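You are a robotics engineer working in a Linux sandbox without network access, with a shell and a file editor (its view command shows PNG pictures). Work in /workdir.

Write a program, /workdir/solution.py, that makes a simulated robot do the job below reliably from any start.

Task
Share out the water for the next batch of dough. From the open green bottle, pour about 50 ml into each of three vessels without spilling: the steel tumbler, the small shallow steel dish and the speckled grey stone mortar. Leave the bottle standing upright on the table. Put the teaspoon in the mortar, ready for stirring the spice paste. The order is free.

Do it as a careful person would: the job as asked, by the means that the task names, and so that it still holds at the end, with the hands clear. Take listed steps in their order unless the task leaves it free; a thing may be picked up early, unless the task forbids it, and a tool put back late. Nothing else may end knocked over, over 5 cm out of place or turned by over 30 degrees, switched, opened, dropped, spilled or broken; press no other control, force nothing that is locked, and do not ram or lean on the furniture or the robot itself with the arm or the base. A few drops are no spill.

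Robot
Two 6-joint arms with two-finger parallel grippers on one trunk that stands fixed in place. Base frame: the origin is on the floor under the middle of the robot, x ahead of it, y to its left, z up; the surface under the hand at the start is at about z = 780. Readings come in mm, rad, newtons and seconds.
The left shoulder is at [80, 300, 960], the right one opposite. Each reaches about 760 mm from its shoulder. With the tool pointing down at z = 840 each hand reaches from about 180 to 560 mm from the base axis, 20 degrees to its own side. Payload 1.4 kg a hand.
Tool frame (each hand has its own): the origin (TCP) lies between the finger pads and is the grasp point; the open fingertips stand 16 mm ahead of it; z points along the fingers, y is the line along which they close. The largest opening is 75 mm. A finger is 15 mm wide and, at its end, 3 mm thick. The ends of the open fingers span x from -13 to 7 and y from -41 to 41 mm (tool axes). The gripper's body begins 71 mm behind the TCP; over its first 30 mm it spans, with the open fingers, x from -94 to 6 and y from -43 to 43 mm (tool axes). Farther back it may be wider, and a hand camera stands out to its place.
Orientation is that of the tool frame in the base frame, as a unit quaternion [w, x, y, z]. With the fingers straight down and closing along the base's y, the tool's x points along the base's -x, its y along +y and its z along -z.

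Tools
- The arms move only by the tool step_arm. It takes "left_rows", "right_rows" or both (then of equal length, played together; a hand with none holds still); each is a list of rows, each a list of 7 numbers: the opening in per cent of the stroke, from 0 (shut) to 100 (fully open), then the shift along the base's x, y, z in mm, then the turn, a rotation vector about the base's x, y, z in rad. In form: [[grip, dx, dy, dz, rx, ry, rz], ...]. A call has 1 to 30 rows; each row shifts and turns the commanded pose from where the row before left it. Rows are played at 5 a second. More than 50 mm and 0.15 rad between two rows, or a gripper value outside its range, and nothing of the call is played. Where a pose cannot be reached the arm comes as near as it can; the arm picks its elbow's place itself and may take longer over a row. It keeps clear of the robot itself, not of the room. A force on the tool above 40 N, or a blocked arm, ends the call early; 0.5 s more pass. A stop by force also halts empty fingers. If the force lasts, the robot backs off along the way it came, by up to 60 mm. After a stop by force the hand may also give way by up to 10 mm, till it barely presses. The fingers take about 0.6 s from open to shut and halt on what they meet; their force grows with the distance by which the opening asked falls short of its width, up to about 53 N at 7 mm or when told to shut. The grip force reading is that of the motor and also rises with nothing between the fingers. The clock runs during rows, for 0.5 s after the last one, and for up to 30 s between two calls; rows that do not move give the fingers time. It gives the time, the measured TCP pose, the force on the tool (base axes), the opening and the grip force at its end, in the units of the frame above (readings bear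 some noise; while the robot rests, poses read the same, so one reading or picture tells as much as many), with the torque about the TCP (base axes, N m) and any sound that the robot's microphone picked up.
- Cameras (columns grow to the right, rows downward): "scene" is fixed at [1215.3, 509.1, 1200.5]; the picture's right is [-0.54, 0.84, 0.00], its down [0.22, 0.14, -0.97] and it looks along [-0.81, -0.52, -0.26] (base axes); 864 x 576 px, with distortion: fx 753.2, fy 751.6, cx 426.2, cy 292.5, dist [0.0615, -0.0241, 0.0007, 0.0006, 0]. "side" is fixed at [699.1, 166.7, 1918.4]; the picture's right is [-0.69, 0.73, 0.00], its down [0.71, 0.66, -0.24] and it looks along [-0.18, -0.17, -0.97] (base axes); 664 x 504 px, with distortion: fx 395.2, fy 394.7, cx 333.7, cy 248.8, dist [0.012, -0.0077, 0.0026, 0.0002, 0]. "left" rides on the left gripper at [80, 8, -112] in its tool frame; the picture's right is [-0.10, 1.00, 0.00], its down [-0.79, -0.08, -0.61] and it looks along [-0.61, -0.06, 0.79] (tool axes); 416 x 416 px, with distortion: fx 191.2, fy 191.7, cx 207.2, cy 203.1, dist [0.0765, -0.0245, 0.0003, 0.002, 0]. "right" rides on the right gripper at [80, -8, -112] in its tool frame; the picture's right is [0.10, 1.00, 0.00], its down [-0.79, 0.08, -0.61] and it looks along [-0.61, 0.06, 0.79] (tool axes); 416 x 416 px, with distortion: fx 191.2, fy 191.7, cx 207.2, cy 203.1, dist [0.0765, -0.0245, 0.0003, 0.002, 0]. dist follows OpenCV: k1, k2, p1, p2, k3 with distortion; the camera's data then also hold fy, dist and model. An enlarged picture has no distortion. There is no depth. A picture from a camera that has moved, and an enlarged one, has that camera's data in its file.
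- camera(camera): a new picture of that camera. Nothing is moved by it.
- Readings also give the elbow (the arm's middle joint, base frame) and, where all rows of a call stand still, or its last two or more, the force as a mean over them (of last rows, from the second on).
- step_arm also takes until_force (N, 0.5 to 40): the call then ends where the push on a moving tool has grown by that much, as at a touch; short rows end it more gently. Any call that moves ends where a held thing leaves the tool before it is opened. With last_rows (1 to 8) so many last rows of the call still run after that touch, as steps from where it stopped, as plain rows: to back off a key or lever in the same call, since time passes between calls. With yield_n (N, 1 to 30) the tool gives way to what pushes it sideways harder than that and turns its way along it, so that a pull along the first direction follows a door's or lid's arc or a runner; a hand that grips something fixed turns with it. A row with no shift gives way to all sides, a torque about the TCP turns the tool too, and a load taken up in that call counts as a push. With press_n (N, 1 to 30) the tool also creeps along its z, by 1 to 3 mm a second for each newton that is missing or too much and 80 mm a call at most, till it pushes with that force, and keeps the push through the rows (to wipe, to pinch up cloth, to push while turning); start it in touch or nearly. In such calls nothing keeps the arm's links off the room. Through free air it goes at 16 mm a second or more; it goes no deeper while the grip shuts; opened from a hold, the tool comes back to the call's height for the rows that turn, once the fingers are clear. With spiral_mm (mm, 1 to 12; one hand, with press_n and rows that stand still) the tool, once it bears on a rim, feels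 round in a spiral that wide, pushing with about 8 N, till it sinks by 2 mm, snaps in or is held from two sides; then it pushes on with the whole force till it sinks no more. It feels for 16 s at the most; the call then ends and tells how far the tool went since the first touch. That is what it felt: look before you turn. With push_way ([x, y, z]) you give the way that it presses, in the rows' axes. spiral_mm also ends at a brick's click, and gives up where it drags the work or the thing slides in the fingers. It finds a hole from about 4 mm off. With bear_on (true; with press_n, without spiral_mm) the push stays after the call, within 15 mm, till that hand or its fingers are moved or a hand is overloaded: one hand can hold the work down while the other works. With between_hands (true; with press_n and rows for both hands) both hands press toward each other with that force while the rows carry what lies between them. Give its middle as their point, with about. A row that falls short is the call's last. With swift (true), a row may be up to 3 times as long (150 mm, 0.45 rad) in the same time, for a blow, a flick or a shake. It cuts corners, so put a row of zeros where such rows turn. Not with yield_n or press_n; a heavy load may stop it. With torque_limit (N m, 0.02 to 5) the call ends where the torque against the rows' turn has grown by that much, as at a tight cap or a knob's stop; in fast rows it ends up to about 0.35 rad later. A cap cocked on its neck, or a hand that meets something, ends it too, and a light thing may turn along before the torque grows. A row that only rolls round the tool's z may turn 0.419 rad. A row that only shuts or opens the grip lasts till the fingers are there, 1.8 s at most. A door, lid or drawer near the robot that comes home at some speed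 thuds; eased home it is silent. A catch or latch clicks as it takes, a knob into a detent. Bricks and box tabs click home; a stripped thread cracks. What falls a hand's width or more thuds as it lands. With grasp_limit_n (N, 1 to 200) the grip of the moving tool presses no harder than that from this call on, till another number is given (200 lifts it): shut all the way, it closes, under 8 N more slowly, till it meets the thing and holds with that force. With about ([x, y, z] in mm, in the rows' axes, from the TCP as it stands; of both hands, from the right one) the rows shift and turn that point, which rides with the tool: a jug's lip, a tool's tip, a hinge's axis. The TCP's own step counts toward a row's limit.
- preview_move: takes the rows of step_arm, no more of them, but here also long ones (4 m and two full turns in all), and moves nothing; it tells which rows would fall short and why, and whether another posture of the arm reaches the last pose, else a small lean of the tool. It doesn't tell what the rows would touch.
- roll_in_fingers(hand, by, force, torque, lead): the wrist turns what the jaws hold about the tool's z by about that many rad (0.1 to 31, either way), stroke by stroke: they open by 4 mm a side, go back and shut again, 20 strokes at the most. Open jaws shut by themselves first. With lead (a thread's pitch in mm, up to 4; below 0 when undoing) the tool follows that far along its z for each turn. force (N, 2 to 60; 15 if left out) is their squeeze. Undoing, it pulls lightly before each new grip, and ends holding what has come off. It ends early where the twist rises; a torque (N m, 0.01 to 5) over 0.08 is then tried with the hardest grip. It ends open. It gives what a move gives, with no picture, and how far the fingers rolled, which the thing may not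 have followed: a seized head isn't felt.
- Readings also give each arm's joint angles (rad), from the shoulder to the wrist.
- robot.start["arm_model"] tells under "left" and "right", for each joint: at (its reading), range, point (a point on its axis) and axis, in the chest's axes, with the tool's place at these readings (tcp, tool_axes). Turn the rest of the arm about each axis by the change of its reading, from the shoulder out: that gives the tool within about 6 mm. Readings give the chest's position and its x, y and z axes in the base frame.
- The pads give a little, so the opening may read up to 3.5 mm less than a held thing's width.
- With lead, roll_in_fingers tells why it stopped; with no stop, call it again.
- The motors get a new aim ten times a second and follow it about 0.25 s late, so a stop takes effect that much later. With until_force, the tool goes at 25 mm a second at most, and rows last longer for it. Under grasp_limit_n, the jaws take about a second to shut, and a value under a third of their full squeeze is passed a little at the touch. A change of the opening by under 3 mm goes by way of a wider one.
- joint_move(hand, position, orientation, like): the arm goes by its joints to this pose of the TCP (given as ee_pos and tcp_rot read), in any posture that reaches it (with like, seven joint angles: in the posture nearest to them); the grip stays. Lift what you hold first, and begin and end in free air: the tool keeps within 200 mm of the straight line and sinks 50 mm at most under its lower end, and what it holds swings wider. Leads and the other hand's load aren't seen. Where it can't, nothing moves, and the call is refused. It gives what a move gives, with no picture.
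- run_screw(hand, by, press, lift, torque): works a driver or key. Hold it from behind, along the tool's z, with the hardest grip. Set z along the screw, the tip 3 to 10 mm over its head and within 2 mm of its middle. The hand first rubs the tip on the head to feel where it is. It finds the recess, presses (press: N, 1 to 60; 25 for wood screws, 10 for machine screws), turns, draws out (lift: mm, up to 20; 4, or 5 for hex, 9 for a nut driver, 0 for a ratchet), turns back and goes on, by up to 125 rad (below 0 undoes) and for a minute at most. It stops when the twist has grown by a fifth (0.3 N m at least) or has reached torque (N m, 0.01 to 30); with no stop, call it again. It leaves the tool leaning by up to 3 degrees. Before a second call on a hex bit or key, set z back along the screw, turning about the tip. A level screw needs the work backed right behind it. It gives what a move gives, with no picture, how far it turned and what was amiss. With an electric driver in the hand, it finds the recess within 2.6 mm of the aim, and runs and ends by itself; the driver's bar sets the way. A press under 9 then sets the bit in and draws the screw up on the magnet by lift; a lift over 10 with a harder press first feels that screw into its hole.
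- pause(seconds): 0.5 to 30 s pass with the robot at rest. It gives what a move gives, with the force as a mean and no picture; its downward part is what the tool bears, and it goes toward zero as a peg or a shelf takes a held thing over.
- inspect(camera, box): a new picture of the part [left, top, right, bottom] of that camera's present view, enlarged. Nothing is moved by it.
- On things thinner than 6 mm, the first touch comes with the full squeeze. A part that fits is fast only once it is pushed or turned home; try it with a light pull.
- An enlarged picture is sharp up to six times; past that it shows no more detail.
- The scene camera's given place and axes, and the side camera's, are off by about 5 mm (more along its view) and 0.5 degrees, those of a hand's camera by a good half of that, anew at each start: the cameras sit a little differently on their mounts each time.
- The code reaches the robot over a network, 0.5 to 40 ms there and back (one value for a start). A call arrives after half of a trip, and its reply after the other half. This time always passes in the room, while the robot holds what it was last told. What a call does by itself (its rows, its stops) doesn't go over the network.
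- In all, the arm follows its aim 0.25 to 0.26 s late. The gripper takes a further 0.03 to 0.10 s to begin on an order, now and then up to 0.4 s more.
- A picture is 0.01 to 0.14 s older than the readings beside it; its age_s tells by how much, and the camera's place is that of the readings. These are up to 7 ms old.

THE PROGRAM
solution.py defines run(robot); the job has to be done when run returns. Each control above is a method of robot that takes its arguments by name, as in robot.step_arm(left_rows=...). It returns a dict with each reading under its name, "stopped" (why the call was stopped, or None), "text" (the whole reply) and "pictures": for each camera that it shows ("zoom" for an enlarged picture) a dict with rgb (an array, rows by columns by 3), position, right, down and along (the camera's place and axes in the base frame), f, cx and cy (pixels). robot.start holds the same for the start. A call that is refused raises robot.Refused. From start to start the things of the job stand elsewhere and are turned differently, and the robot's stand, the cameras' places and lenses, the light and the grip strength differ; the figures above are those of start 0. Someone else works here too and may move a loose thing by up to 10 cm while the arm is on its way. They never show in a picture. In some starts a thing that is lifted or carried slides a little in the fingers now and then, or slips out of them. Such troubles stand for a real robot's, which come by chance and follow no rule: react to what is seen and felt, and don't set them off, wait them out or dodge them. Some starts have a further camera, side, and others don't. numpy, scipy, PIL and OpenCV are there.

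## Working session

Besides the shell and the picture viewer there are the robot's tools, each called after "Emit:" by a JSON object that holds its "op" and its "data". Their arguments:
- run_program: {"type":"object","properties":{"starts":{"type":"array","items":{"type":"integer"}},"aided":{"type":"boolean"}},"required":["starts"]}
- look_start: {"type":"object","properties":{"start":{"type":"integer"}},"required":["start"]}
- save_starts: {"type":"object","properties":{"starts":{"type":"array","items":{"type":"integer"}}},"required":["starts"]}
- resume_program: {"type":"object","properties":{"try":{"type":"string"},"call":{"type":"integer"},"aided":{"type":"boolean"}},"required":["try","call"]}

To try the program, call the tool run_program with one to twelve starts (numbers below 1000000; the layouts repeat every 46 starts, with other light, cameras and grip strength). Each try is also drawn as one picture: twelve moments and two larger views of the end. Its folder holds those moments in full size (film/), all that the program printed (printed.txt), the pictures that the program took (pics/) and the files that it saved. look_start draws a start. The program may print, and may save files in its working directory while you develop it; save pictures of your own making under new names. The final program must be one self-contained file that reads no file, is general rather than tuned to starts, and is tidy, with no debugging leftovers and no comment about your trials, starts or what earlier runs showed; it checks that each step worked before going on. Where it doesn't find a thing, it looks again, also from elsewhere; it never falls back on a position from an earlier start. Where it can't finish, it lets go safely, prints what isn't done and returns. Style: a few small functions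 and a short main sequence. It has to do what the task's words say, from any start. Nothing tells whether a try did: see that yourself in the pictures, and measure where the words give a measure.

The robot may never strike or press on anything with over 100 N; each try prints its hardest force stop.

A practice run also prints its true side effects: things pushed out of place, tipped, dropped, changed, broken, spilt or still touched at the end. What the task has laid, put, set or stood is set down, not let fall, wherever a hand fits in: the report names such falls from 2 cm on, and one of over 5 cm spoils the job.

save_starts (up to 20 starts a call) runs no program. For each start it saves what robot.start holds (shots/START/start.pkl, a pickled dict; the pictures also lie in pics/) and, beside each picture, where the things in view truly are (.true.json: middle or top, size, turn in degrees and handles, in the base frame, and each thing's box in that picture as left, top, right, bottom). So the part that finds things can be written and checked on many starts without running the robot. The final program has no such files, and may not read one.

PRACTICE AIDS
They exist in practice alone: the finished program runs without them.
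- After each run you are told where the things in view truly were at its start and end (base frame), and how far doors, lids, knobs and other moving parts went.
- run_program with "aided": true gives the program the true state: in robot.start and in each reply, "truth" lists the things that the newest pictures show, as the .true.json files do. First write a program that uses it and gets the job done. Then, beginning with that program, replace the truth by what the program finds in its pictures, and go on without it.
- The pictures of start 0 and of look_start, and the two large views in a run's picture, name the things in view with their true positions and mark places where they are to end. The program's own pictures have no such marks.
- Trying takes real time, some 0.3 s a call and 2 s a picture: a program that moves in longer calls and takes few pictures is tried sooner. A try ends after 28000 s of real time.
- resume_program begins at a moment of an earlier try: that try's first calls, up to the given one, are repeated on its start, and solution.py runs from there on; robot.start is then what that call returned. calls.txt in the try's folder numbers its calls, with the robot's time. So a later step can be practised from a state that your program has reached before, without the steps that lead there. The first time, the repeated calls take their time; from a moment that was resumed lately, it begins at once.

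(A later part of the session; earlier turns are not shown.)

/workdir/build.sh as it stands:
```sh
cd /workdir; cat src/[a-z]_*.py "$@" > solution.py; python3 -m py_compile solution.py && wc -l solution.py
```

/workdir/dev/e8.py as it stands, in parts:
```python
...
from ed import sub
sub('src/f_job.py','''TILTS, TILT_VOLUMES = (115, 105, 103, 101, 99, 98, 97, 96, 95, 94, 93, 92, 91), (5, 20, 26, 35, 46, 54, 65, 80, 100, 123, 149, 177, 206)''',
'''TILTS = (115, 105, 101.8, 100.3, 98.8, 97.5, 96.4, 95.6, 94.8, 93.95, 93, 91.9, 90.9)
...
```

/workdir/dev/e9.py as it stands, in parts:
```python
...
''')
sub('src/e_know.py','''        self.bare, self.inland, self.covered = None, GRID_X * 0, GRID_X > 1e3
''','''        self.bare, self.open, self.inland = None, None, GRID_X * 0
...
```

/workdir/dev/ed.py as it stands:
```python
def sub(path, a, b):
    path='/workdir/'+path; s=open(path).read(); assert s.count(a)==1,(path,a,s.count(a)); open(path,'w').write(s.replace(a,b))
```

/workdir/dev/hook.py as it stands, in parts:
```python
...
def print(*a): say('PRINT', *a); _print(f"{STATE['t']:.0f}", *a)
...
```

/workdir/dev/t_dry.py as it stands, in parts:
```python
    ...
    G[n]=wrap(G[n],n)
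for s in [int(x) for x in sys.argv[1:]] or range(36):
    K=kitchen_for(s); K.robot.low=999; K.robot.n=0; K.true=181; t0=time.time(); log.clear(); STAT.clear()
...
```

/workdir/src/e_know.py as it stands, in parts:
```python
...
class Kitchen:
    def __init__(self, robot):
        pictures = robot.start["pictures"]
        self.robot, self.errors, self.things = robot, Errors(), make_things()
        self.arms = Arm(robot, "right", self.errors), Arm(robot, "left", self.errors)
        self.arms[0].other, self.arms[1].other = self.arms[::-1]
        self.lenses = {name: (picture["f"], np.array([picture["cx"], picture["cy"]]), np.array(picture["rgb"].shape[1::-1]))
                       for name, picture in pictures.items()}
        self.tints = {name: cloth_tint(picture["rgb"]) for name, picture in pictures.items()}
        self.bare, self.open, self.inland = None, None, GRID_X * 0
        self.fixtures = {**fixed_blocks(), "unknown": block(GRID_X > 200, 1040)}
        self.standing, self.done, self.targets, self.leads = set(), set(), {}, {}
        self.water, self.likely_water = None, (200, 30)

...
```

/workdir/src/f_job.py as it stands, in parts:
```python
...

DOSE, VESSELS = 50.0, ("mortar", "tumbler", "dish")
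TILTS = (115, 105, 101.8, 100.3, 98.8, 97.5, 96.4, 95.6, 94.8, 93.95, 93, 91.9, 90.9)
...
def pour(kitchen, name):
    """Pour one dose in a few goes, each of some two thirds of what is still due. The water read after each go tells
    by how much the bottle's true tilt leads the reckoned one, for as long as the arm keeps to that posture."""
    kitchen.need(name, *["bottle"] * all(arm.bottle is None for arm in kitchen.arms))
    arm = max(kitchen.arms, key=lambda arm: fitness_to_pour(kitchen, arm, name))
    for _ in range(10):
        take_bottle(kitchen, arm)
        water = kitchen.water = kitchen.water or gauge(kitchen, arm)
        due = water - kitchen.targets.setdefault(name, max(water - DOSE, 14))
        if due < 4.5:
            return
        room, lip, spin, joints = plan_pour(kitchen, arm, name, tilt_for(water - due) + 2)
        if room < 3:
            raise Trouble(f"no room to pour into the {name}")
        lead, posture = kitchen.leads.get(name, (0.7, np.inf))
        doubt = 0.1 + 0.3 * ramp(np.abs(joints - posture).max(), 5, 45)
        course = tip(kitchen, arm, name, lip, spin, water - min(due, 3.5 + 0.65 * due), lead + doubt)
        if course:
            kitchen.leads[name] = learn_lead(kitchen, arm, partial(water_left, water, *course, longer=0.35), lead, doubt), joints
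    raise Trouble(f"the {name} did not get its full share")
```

```bash
cd /workdir; cat > /tmp/e.py <<'E'
import sys; sys.path.insert(0,'dev')
from ed import sub
sub('src/f_job.py','''        due = water - kitchen.targets.setdefault(name, max(water - DOSE, 14))
        if due < 4.5:
            return
''','''        given = kitchen.before.setdefault(name, water) - water
        due = min(DOSE - given, water - DREGS)
        if due < 4.5:
            print(f"{name}: {given:.0f} ml poured")
            return
''')
sub('src/f_job.py','''DOSE, VESSELS = 50.0, ("mortar", "tumbler", "dish")''','''DOSE, DREGS, VESSELS = 50.0, 14.0, ("mortar", "tumbler", "dish")''')
sub('src/e_know.py','''self.standing, self.done, self.targets, self.leads =''','''self.standing, self.done, self.before, self.leads =''')
E
python3 /tmp/e.py; sh build.sh; grep -n "targets" solution.py; cd dev; sed 's/^for s in \[int/_br=best_rests; ONCE=[1]\ndef br(k,arm,h):\n    e,r=_br(k,arm,h)\n    return (e*0-1 if len(h)==1 and ONCE and ONCE.pop() else e),r\nG["best_rests"]=br\n&/' t_dry.py > t_dry2.py; timeout 500 python3 t_dry2.py 26
```

```text
1564 solution.py
625:            for view, thing, points, targets, normals, weight in matches:
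628:                miss = ((targets - pixels) * normals).sum(1) / scale ** 2
mortar: 48 ml poured
tumbler: 49 ml poured
dish: 47 ml poured
spoon: the spoon has to be taken afresh
26 sim 295s calls 200 cpu 25 gap 59 {'bottle': (322, -96), 'spoon': (262, 60)} up[  0   0 130] edge 144>144 lift:r 158 140 132 110 89 84 51 37 stand:r[ 559 -279] up[90  0 85] edge 60>152 lift_spoon:r up[-30   0  85] edge 156>128 lift_spoon:r [ 14  55 363] [-63  63 408] [-88 -61 369]
```

Emit:
{"op": "run_program", "data": {"starts": [36,37,38,39,40,41,42,43,44,45]}}

```text
start 36: the program ran to its end; ended at 416 s after 341 calls; force stops 0; side effects: none; picture: runs/030_start36/film.png
truly, at the start (base frame, mm): green water bottle middle [506.0, -164.0, 907.0], turned 122.0 degrees; steel tumbler middle [695.0, -197.0, 828.0], turned -90.0 degrees; small steel dish middle [455.0, 140.0, 795.0], turned -10.0 degrees; mortar middle [459.0, -448.0, 825.0], turned 141.0 degrees; work table top [805.0, 350.0, 780.0], turned -90.0 degrees; teaspoon middle [347.0, -279.0, 787.0], turned -125.0 degrees; bottle cap middle [330.0, -40.0, 789.0], turned -90.0 degrees; striped board middle [672.0, 359.0, 788.0], turned -73.0 degrees; kitchen scale tare button middle [654.0, -455.0, 799.0], slid to -0.0 (shut 0.0, open 2.0); dough strand middle [710.0, 355.0, 798.0]; kitchen scale middle [740.0, -400.0, 789.0], turned -90.0 degrees; dough scrap middle [726.0, 84.0, 794.0]; dough lump middle [780.0, 138.0, 812.0]; steel mixing bowl middle [785.0, 98.0, 821.0], turned -90.0 degrees; dough ring middle [828.0, 394.0, 786.0]
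truly, at the end (base frame, mm): green water bottle middle [568.0, -12.0, 907.0], turned 154.0 degrees; steel tumbler middle [695.0, -197.0, 828.0], turned -90.0 degrees; small steel dish middle [455.0, 140.0, 795.0], turned -10.0 degrees; mortar middle [459.0, -448.0, 825.0], turned 141.0 degrees; work table top [805.0, 350.0, 780.0], turned -90.0 degrees; teaspoon middle [494.0, -430.0, 858.0], turned -148.0 degrees
truly, parts that move: kitchen scale tare button slides from 0 (shut) to 2 (open) mm: -0 at the start, -0 to -0 on the way, -0 at the end
mortar: 47 ml poured
tumbler: 46 ml poured
dish: 50 ml poured

start 37: the program ran to its end; ended at 608 s after 492 calls; force stops 0; side effects: none; picture: runs/030_start37/film.png
truly, at the start (base frame, mm): green water bottle middle [292.0, -155.0, 907.0], turned -172.0 degrees; steel tumbler middle [577.0, -87.0, 828.0], turned -56.0 degrees; small steel dish middle [435.0, -35.0, 795.0], turned -37.0 degrees; mortar middle [494.0, -276.0, 825.0], turned 8.0 degrees; work table top [805.0, 350.0, 780.0], turned -90.0 degrees; teaspoon middle [316.0, -401.0, 787.0], turned -24.0 degrees; bottle cap middle [330.0, -40.0, 789.0], turned -90.0 degrees; striped board middle [672.0, 359.0, 788.0], turned -73.0 degrees; kitchen scale tare button middle [654.0, -455.0, 799.0], slid to -0.0 (shut 0.0, open 2.0); dough strand middle [710.0, 355.0, 798.0]; kitchen scale middle [740.0, -400.0, 789.0], turned -90.0 degrees; dough scrap middle [726.0, 84.0, 794.0]; dough lump middle [780.0, 138.0, 812.0]; steel mixing bowl middle [785.0, 98.0, 821.0], turned -90.0 degrees
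truly, at the end (base frame, mm): green water bottle middle [481.0, 144.0, 907.0], turned -123.0 degrees; steel tumbler middle [577.0, -87.0, 828.0], turned -56.0 degrees; small steel dish middle [438.0, -30.0, 795.0], turned -36.0 degrees; mortar middle [494.0, -276.0, 825.0], turned 8.0 degrees; work table top [805.0, 350.0, 780.0], turned -90.0 degrees; teaspoon middle [504.0, -245.0, 855.0], turned -104.0 degrees
truly, parts that move: kitchen scale tare button slides from 0 (shut) to 2 (open) mm: -0 at the start, -0 to -0 on the way, -0 at the end
mortar: 48 ml poured
tumbler: 48 ml poured
dish: 46 ml poured

start 38: the program ran to its end; ended at 621 s after 543 calls; force stops 0; side effects: none; picture: runs/030_start38/film.png
truly, at the start (base frame, mm): green water bottle middle [401.0, 166.0, 907.0], turned 57.0 degrees; steel tumbler middle [482.0, 308.0, 828.0], turned -174.0 degrees; small steel dish middle [402.0, 409.0, 795.0], turned 134.0 degrees; mortar middle [515.0, 5.0, 825.0], turned -3.0 degrees; teaspoon middle [276.0, 115.0, 787.0], turned 117.0 degrees; bottle cap middle [226.0, 240.0, 789.0], turned -45.0 degrees; dough scrap middle [419.0, 608.0, 794.0]; steel mixing bowl middle [450.0, 660.0, 821.0], turned -45.0 degrees; kitchen scale tare button middle [749.0, 176.0, 799.0], slid to -0.0 (shut 0.0, open 2.0); kitchen scale middle [771.0, 276.0, 789.0], turned -45.0 degrees; dough lump middle [418.0, 684.0, 812.0]
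truly, at the end (base frame, mm): green water bottle middle [693.0, 460.0, 907.0], turned 87.0 degrees; steel tumbler middle [482.0, 308.0, 828.0], turned -174.0 degrees; small steel dish middle [402.0, 409.0, 795.0], turned 134.0 degrees; mortar middle [515.0, 5.0, 825.0], turned -3.0 degrees; teaspoon middle [553.0, 28.0, 862.0], turned -151.0 degrees; dough scrap middle [419.0, 608.0, 794.0]; steel mixing bowl middle [450.0, 660.0, 821.0], turned -45.0 degrees
truly, parts that move: kitchen scale tare button slides from 0 (shut) to 2 (open) mm: -0 at the start, -0 to -0 on the way, -0 at the end
mortar: 51 ml poured
tumbler: 52 ml poured
dish: 46 ml poured

start 39: the program ran to its end; ended at 454 s after 390 calls; force stops 0; side effects: none; picture: runs/030_start39/film.png
truly, at the start (base frame, mm): green water bottle middle [337.0, -125.0, 907.0], turned 81.0 degrees; steel tumbler middle [565.0, -131.0, 828.0], turned 78.0 degrees; small steel dish middle [399.0, 80.0, 795.0], turned -122.0 degrees; mortar middle [460.0, -388.0, 825.0], turned 18.0 degrees; work table top [755.0, 400.0, 780.0], turned -90.0 degrees; teaspoon middle [348.0, -234.0, 787.0], turned -150.0 degrees; kitchen scale tare button middle [604.0, -405.0, 799.0], slid to -0.0 (shut 0.0, open 2.0); striped board middle [622.0, 409.0, 788.0], turned -73.0 degrees; dough strand middle [660.0, 405.0, 798.0]; kitchen scale middle [690.0, -350.0, 789.0], turned -90.0 degrees; bottle cap middle [280.0, 10.0, 789.0], turned -90.0 degrees; hanging ring middle [572.0, 563.0, 785.0], turned to -0.4 degrees (shut -1.0, open 100.0); dough scrap middle [676.0, 134.0, 794.0]; dough lump middle [730.0, 188.0, 812.0]; steel mixing bowl middle [735.0, 148.0, 821.0], turned -90.0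 degrees; dough ring middle [785.0, 421.0, 786.0]
truly, at the end (base frame, mm): green water bottle middle [330.0, 225.0, 907.0], turned 132.0 degrees; steel tumbler middle [565.0, -131.0, 828.0], turned 78.0 degrees; small steel dish middle [399.0, 80.0, 795.0], turned -122.0 degrees; mortar middle [460.0, -388.0, 825.0], turned 18.0 degrees; work table top [755.0, 400.0, 780.0], turned -90.0 degrees; teaspoon middle [496.0, -376.0, 857.0], turned -164.0 degrees
truly, parts that move: kitchen scale tare button slides from 0 (shut) to 2 (open) mm: -0 at the start, -0 to -0 on the way, -0 at the end; hanging ring turns from -1 (shut) to 100 (open) degrees: -0.4 at the start, -0.4 to -0.4 on the way, -0.4 at the end
mortar: 47 ml poured
tumbler: 52 ml poured
dish: 46 ml poured

start 40: the program ran to its end; ended at 1499 s after 1130 calls; force stops 1, the hardest at 40 N; side effects: teaspoon on the floor; teaspoon was dropped, not set down; teaspoon was let fall 74 cm into its place; picture: runs/030_start40/film.png
truly, at the start (base frame, mm): green water bottle middle [433.0, -67.0, 907.0], turned -8.0 degrees; steel tumbler middle [584.0, -177.0, 828.0], turned -151.0 degrees; small steel dish middle [451.0, 129.0, 795.0], turned 11.0 degrees; mortar middle [437.0, -454.0, 825.0], turned -172.0 degrees; work table top [805.0, 350.0, 780.0], turned -90.0 degrees; teaspoon middle [309.0, -316.0, 787.0], turned 27.0 degrees; bottle cap middle [330.0, -40.0, 789.0], turned -90.0 degrees; striped board middle [672.0, 359.0, 788.0], turned -73.0 degrees; kitchen scale tare button middle [654.0, -455.0, 799.0], slid to -0.0 (shut 0.0, open 2.0); hanging ring middle [622.0, 513.0, 785.0], turned to -0.4 degrees (shut -1.0, open 100.0); dough strand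 middle [710.0, 355.0, 798.0]; kitchen scale middle [740.0, -400.0, 789.0], turned -90.0 degrees; dough scrap middle [726.0, 84.0, 794.0]; dough lump middle [780.0, 138.0, 812.0]; steel mixing bowl middle [785.0, 98.0, 821.0], turned -90.0 degrees; dough ring middle [828.0, 394.0, 786.0]
truly, at the end (base frame, mm): green water bottle middle [541.0, 18.0, 907.0], turned 4.0 degrees; steel tumbler middle [584.0, -177.0, 828.0], turned -151.0 degrees; small steel dish middle [451.0, 129.0, 795.0], turned 11.0 degrees; mortar middle [437.0, -454.0, 825.0], turned -172.0 degrees; work table top [805.0, 350.0, 780.0], turned -90.0 degrees; teaspoon middle [107.0, -288.0, 8.0], turned -11.0 degrees
truly, parts that move: kitchen scale tare button slides from 0 (shut) to 2 (open) mm: -0 at the start, -0 to -0 on the way, -0 at the end; hanging ring turns from -1 (shut) to 100 (open) degrees: -0.4 at the start, -0.4 to -0.4 on the way, -0.4 at the end
mortar: 49 ml poured
tumbler: 48 ml poured
dish: 46 ml poured
spoon: the right arm was stopped (stopped in row 1 (right hand): the force on the tool passed its limit at 40 N (the readings are from after the stop); the commanded pose is now the measured one)
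spoon: the spoon is not in the fingers
spoon: the spoon is not to be seen in the mortar
spoon: the spoon is not to be seen in the mortar
spoon: the spoon is not to be seen in the mortar
spoon: the spoon is not to be seen in the mortar
spoon: the spoon is not to be seen in the mortar
spoon: the spoon is not to be seen in the mortar
spoon: the spoon is not to be seen in the mortar
spoon: the spoon is not to be seen in the mortar
Not done: spoon

start 41: the program ran to its end; ended at 435 s after 360 calls; force stops 0; side effects: none; picture: runs/030_start41/film.png
truly, at the start (base frame, mm): green water bottle middle [360.0, -76.0, 907.0], turned -154.0 degrees; steel tumbler middle [638.0, -135.0, 828.0], turned 30.0 degrees; small steel dish middle [513.0, 49.0, 795.0], turned 73.0 degrees; mortar middle [458.0, -417.0, 825.0], turned 28.0 degrees; work table top [755.0, 400.0, 780.0], turned -90.0 degrees; teaspoon middle [294.0, -261.0, 787.0], turned 54.0 degrees; kitchen scale tare button middle [604.0, -405.0, 799.0], slid to -0.0 (shut 0.0, open 2.0); striped board middle [622.0, 409.0, 788.0], turned -73.0 degrees; dough strand middle [660.0, 405.0, 798.0]; kitchen scale middle [690.0, -350.0, 789.0], turned -90.0 degrees; bottle cap middle [280.0, 10.0, 789.0], turned -90.0 degrees; hanging ring middle [572.0, 563.0, 785.0], turned to -0.4 degrees (shut -1.0, open 100.0); dough scrap middle [676.0, 134.0, 794.0]; dough lump middle [730.0, 188.0, 812.0]; steel mixing bowl middle [735.0, 148.0, 821.0], turned -90.0 degrees; dough ring middle [778.0, 444.0, 786.0]
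truly, at the end (base frame, mm): green water bottle middle [325.0, 186.0, 907.0], turned -177.0 degrees; steel tumbler middle [638.0, -135.0, 828.0], turned 30.0 degrees; small steel dish middle [513.0, 49.0, 795.0], turned 73.0 degrees; mortar middle [458.0, -417.0, 825.0], turned 28.0 degrees; work table top [755.0, 400.0, 780.0], turned -90.0 degrees; teaspoon middle [476.0, -381.0, 859.0], turned -121.0 degrees
truly, parts that move: kitchen scale tare button slides from 0 (shut) to 2 (open) mm: -0 at the start, -0 to -0 on the way, -0 at the end; hanging ring turns from -1 (shut) to 100 (open) degrees: -0.4 at the start, -0.4 to -0.4 on the way, -0.4 at the end
mortar: 48 ml poured
tumbler: 47 ml poured
dish: 60 ml poured

start 42: the program ran to its end; ended at 469 s after 407 calls; force stops 0; side effects: none; picture: runs/030_start42/film.png
truly, at the start (base frame, mm): green water bottle middle [422.0, -124.0, 907.0], turned -114.0 degrees; steel tumbler middle [577.0, -111.0, 828.0], turned -169.0 degrees; small steel dish middle [351.0, 131.0, 795.0], turned 176.0 degrees; mortar middle [493.0, -339.0, 825.0], turned -122.0 degrees; work table top [805.0, 350.0, 780.0], turned -90.0 degrees; teaspoon middle [300.0, -323.0, 787.0], turned -71.0 degrees; bottle cap middle [330.0, -40.0, 789.0], turned -90.0 degrees; striped board middle [672.0, 359.0, 788.0], turned -73.0 degrees; kitchen scale tare button middle [654.0, -455.0, 799.0], slid to -0.0 (shut 0.0, open 2.0); hanging ring middle [622.0, 513.0, 785.0], turned to -0.4 degrees (shut -1.0, open 100.0); dough strand middle [710.0, 355.0, 798.0]; kitchen scale middle [740.0, -400.0, 789.0], turned -90.0 degrees; dough scrap middle [726.0, 84.0, 794.0]; dough lump middle [780.0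, 138.0, 812.0]; steel mixing bowl middle [785.0, 98.0, 821.0], turned -90.0 degrees
truly, at the end (base frame, mm): green water bottle middle [494.0, 37.0, 907.0], turned -63.0 degrees; steel tumbler middle [577.0, -111.0, 828.0], turned -169.0 degrees; small steel dish middle [351.0, 131.0, 795.0], turned 176.0 degrees; mortar middle [493.0, -339.0, 825.0], turned -122.0 degrees; work table top [805.0, 350.0, 780.0], turned -90.0 degrees; teaspoon middle [498.0, -373.0, 856.0], turned 86.0 degrees
truly, parts that move: kitchen scale tare button slides from 0 (shut) to 2 (open) mm: -0 at the start, -0 to -0 on the way, -0 at the end; hanging ring turns from -1 (shut) to 100 (open) degrees: -0.4 at the start, -0.4 to -0.4 on the way, -0.4 at the end
mortar: 49 ml poured
tumbler: 50 ml poured
dish: 47 ml poured

start 43: the program ran to its end; ended at 469 s after 368 calls; force stops 0; side effects: none; picture: runs/030_start43/film.png
truly, at the start (base frame, mm): green water bottle middle [388.0, -69.0, 907.0], turned 75.0 degrees; steel tumbler middle [577.0, -54.0, 828.0], turned -17.0 degrees; small steel dish middle [421.0, 123.0, 795.0], turned -98.0 degrees; mortar middle [418.0, -428.0, 825.0], turned 68.0 degrees; work table top [755.0, 400.0, 780.0], turned -90.0 degrees; teaspoon middle [294.0, -226.0, 787.0], turned 120.0 degrees; kitchen scale tare button middle [604.0, -405.0, 799.0], slid to -0.0 (shut 0.0, open 2.0); striped board middle [622.0, 409.0, 788.0], turned -73.0 degrees; dough strand middle [660.0, 405.0, 798.0]; kitchen scale middle [690.0, -350.0, 789.0], turned -90.0 degrees; bottle cap middle [280.0, 10.0, 789.0], turned -90.0 degrees; hanging ring middle [572.0, 563.0, 785.0], turned to -0.4 degrees (shut -1.0,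 open 100.0); dough scrap middle [676.0, 134.0, 794.0]; dough lump middle [730.0, 188.0, 812.0]; steel mixing bowl middle [735.0, 148.0, 821.0], turned -90.0 degrees; dough ring middle [785.0, 421.0, 786.0]
truly, at the end (base frame, mm): green water bottle middle [315.0, 249.0, 907.0], turned 55.0 degrees; steel tumbler middle [577.0, -54.0, 828.0], turned -17.0 degrees; small steel dish middle [421.0, 123.0, 795.0], turned -98.0 degrees; mortar middle [418.0, -428.0, 825.0], turned 69.0 degrees; work table top [755.0, 400.0, 780.0], turned -90.0 degrees; teaspoon middle [435.0, -397.0, 856.0], turned -120.0 degrees
truly, parts that move: kitchen scale tare button slides from 0 (shut) to 2 (open) mm: -0 at the start, -0 to -0 on the way, -0 at the end; hanging ring turns from -1 (shut) to 100 (open) degrees: -0.4 at the start, -0.4 to -0.4 on the way, -0.4 at the end
mortar: 46 ml poured
tumbler: 48 ml poured
dish: 54 ml poured

start 44: the program ran to its end; ended at 522 s after 440 calls; force stops 0; side effects: none; picture: runs/030_start44/film.png
truly, at the start (base frame, mm): green water bottle middle [232.0, -197.0, 907.0], turned 26.0 degrees; steel tumbler middle [568.0, -177.0, 828.0], turned -19.0 degrees; small steel dish middle [504.0, -8.0, 795.0], turned -109.0 degrees; mortar middle [466.0, -413.0, 825.0], turned -125.0 degrees; work table top [755.0, 300.0, 780.0], turned -90.0 degrees; teaspoon middle [259.0, -372.0, 787.0], turned -71.0 degrees; striped board middle [622.0, 309.0, 788.0], turned -73.0 degrees; bottle cap middle [280.0, -90.0, 789.0], turned -90.0 degrees; hanging ring middle [572.0, 463.0, 785.0], turned to -0.4 degrees (shut -1.0, open 100.0); dough strand middle [660.0, 305.0, 798.0]; kitchen scale tare button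 middle [604.0, -505.0, 799.0], slid to -0.0 (shut 0.0, open 2.0); kitchen scale middle [690.0, -450.0, 789.0], turned -90.0 degrees; dough scrap middle [676.0, 34.0, 794.0]; dough ring middle [774.0, 369.0, 786.0]; dough ring middle [778.0, 344.0, 786.0]; dough lump middle [730.0, 88.0, 812.0]
truly, at the end (base frame, mm): green water bottle middle [424.0, 134.0, 907.0], turned 23.0 degrees; steel tumbler middle [568.0, -177.0, 828.0], turned -19.0 degrees; small steel dish middle [504.0, -8.0, 795.0], turned -109.0 degrees; mortar middle [466.0, -413.0, 825.0], turned -125.0 degrees; work table top [755.0, 300.0, 780.0], turned -90.0 degrees; teaspoon middle [464.0, -448.0, 856.0], turned 90.0 degrees; pail lid middle [550.0, 720.0, 1048.0], turned -90.0 degrees; pail handle middle [486.0, 802.0, 982.0], turned to -0.0 degrees (shut 0.0, open 200.0)
truly, parts that move: hanging ring turns from -1 (shut) to 100 (open) degrees: -0.4 at the start, -0.4 to -0.4 on the way, -0.4 at the end; kitchen scale tare button slides from 0 (shut) to 2 (open) mm: -0 at the start, -0 to -0 on the way, -0 at the end; pail handle turns from 0 (shut) to 200 (open) degrees: -0 at the start, -0 to -0 on the way, -0 at the end
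mortar: 54 ml poured
tumbler: 48 ml poured
dish: 49 ml poured

start 45: the program ran to its end; ended at 608 s after 524 calls; force stops 0; side effects: none; picture: runs/030_start45/film.png
truly, at the start (base frame, mm): green water bottle middle [450.0, -201.0, 907.0], turned 34.0 degrees; steel tumbler middle [562.0, -355.0, 828.0], turned -171.0 degrees; small steel dish middle [353.0, 21.0, 795.0], turned 167.0 degrees; mortar middle [436.0, -573.0, 825.0], turned -92.0 degrees; work table top [805.0, 250.0, 780.0], turned -90.0 degrees; teaspoon middle [342.0, -321.0, 787.0], turned -152.0 degrees; bottle cap middle [330.0, -140.0, 789.0], turned -90.0 degrees; hanging ring middle [622.0, 413.0, 785.0], turned to -0.4 degrees (shut -1.0, open 100.0); striped board middle [672.0, 259.0, 788.0], turned -73.0 degrees; dough strand middle [710.0, 255.0, 798.0]; white pail middle [600.0, 670.0, 916.0], turned -90.0 degrees; dough ring middle [824.0, 319.0, 786.0]; dough ring middle [822.0, 343.0, 786.0]; dough ring middle [828.0, 294.0, 786.0]; kitchen scale tare button middle [654.0, -555.0, 799.0], slid to -0.0 (shut 0.0, open 2.0); dough ring middle [835.0, 271.0, 786.0]
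truly, at the end (base frame, mm): green water bottle middle [590.0, -131.0, 907.0], turned 71.0 degrees; steel tumbler middle [562.0, -355.0, 828.0], turned -171.0 degrees; small steel dish middle [353.0, 21.0, 795.0], turned 167.0 degrees; mortar middle [436.0, -573.0, 825.0], turned -92.0 degrees; work table top [805.0, 250.0, 780.0], turned -90.0 degrees; teaspoon middle [470.0, -556.0, 857.0], turned -146.0 degrees; pail lid middle [600.0, 670.0, 1048.0], turned -90.0 degrees; pail handle middle [536.0, 752.0, 982.0], turned to -0.0 degrees (shut 0.0, open 200.0)
truly, parts that move: hanging ring turns from -1 (shut) to 100 (open) degrees: -0.4 at the start, -0.4 to -0.4 on the way, -0.4 at the end; kitchen scale tare button slides from 0 (shut) to 2 (open) mm: -0 at the start, -0 to -0 on the way, -0 at the end; pail handle turns from 0 (shut) to 200 (open) degrees: -0 at the start, -0 to -0 on the way, -0 at the end
mortar: 49 ml poured
tumbler: 50 ml poured
dish: 50 ml poured
spoon: the right arm was stopped (stopped in row 5 (right hand): the held thing left the tool; the commanded pose is now the measured one)
spoon: the right arm was stopped (stopped in row 5 (right hand): the held thing left the tool; the commanded pose is now the measured one)
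```

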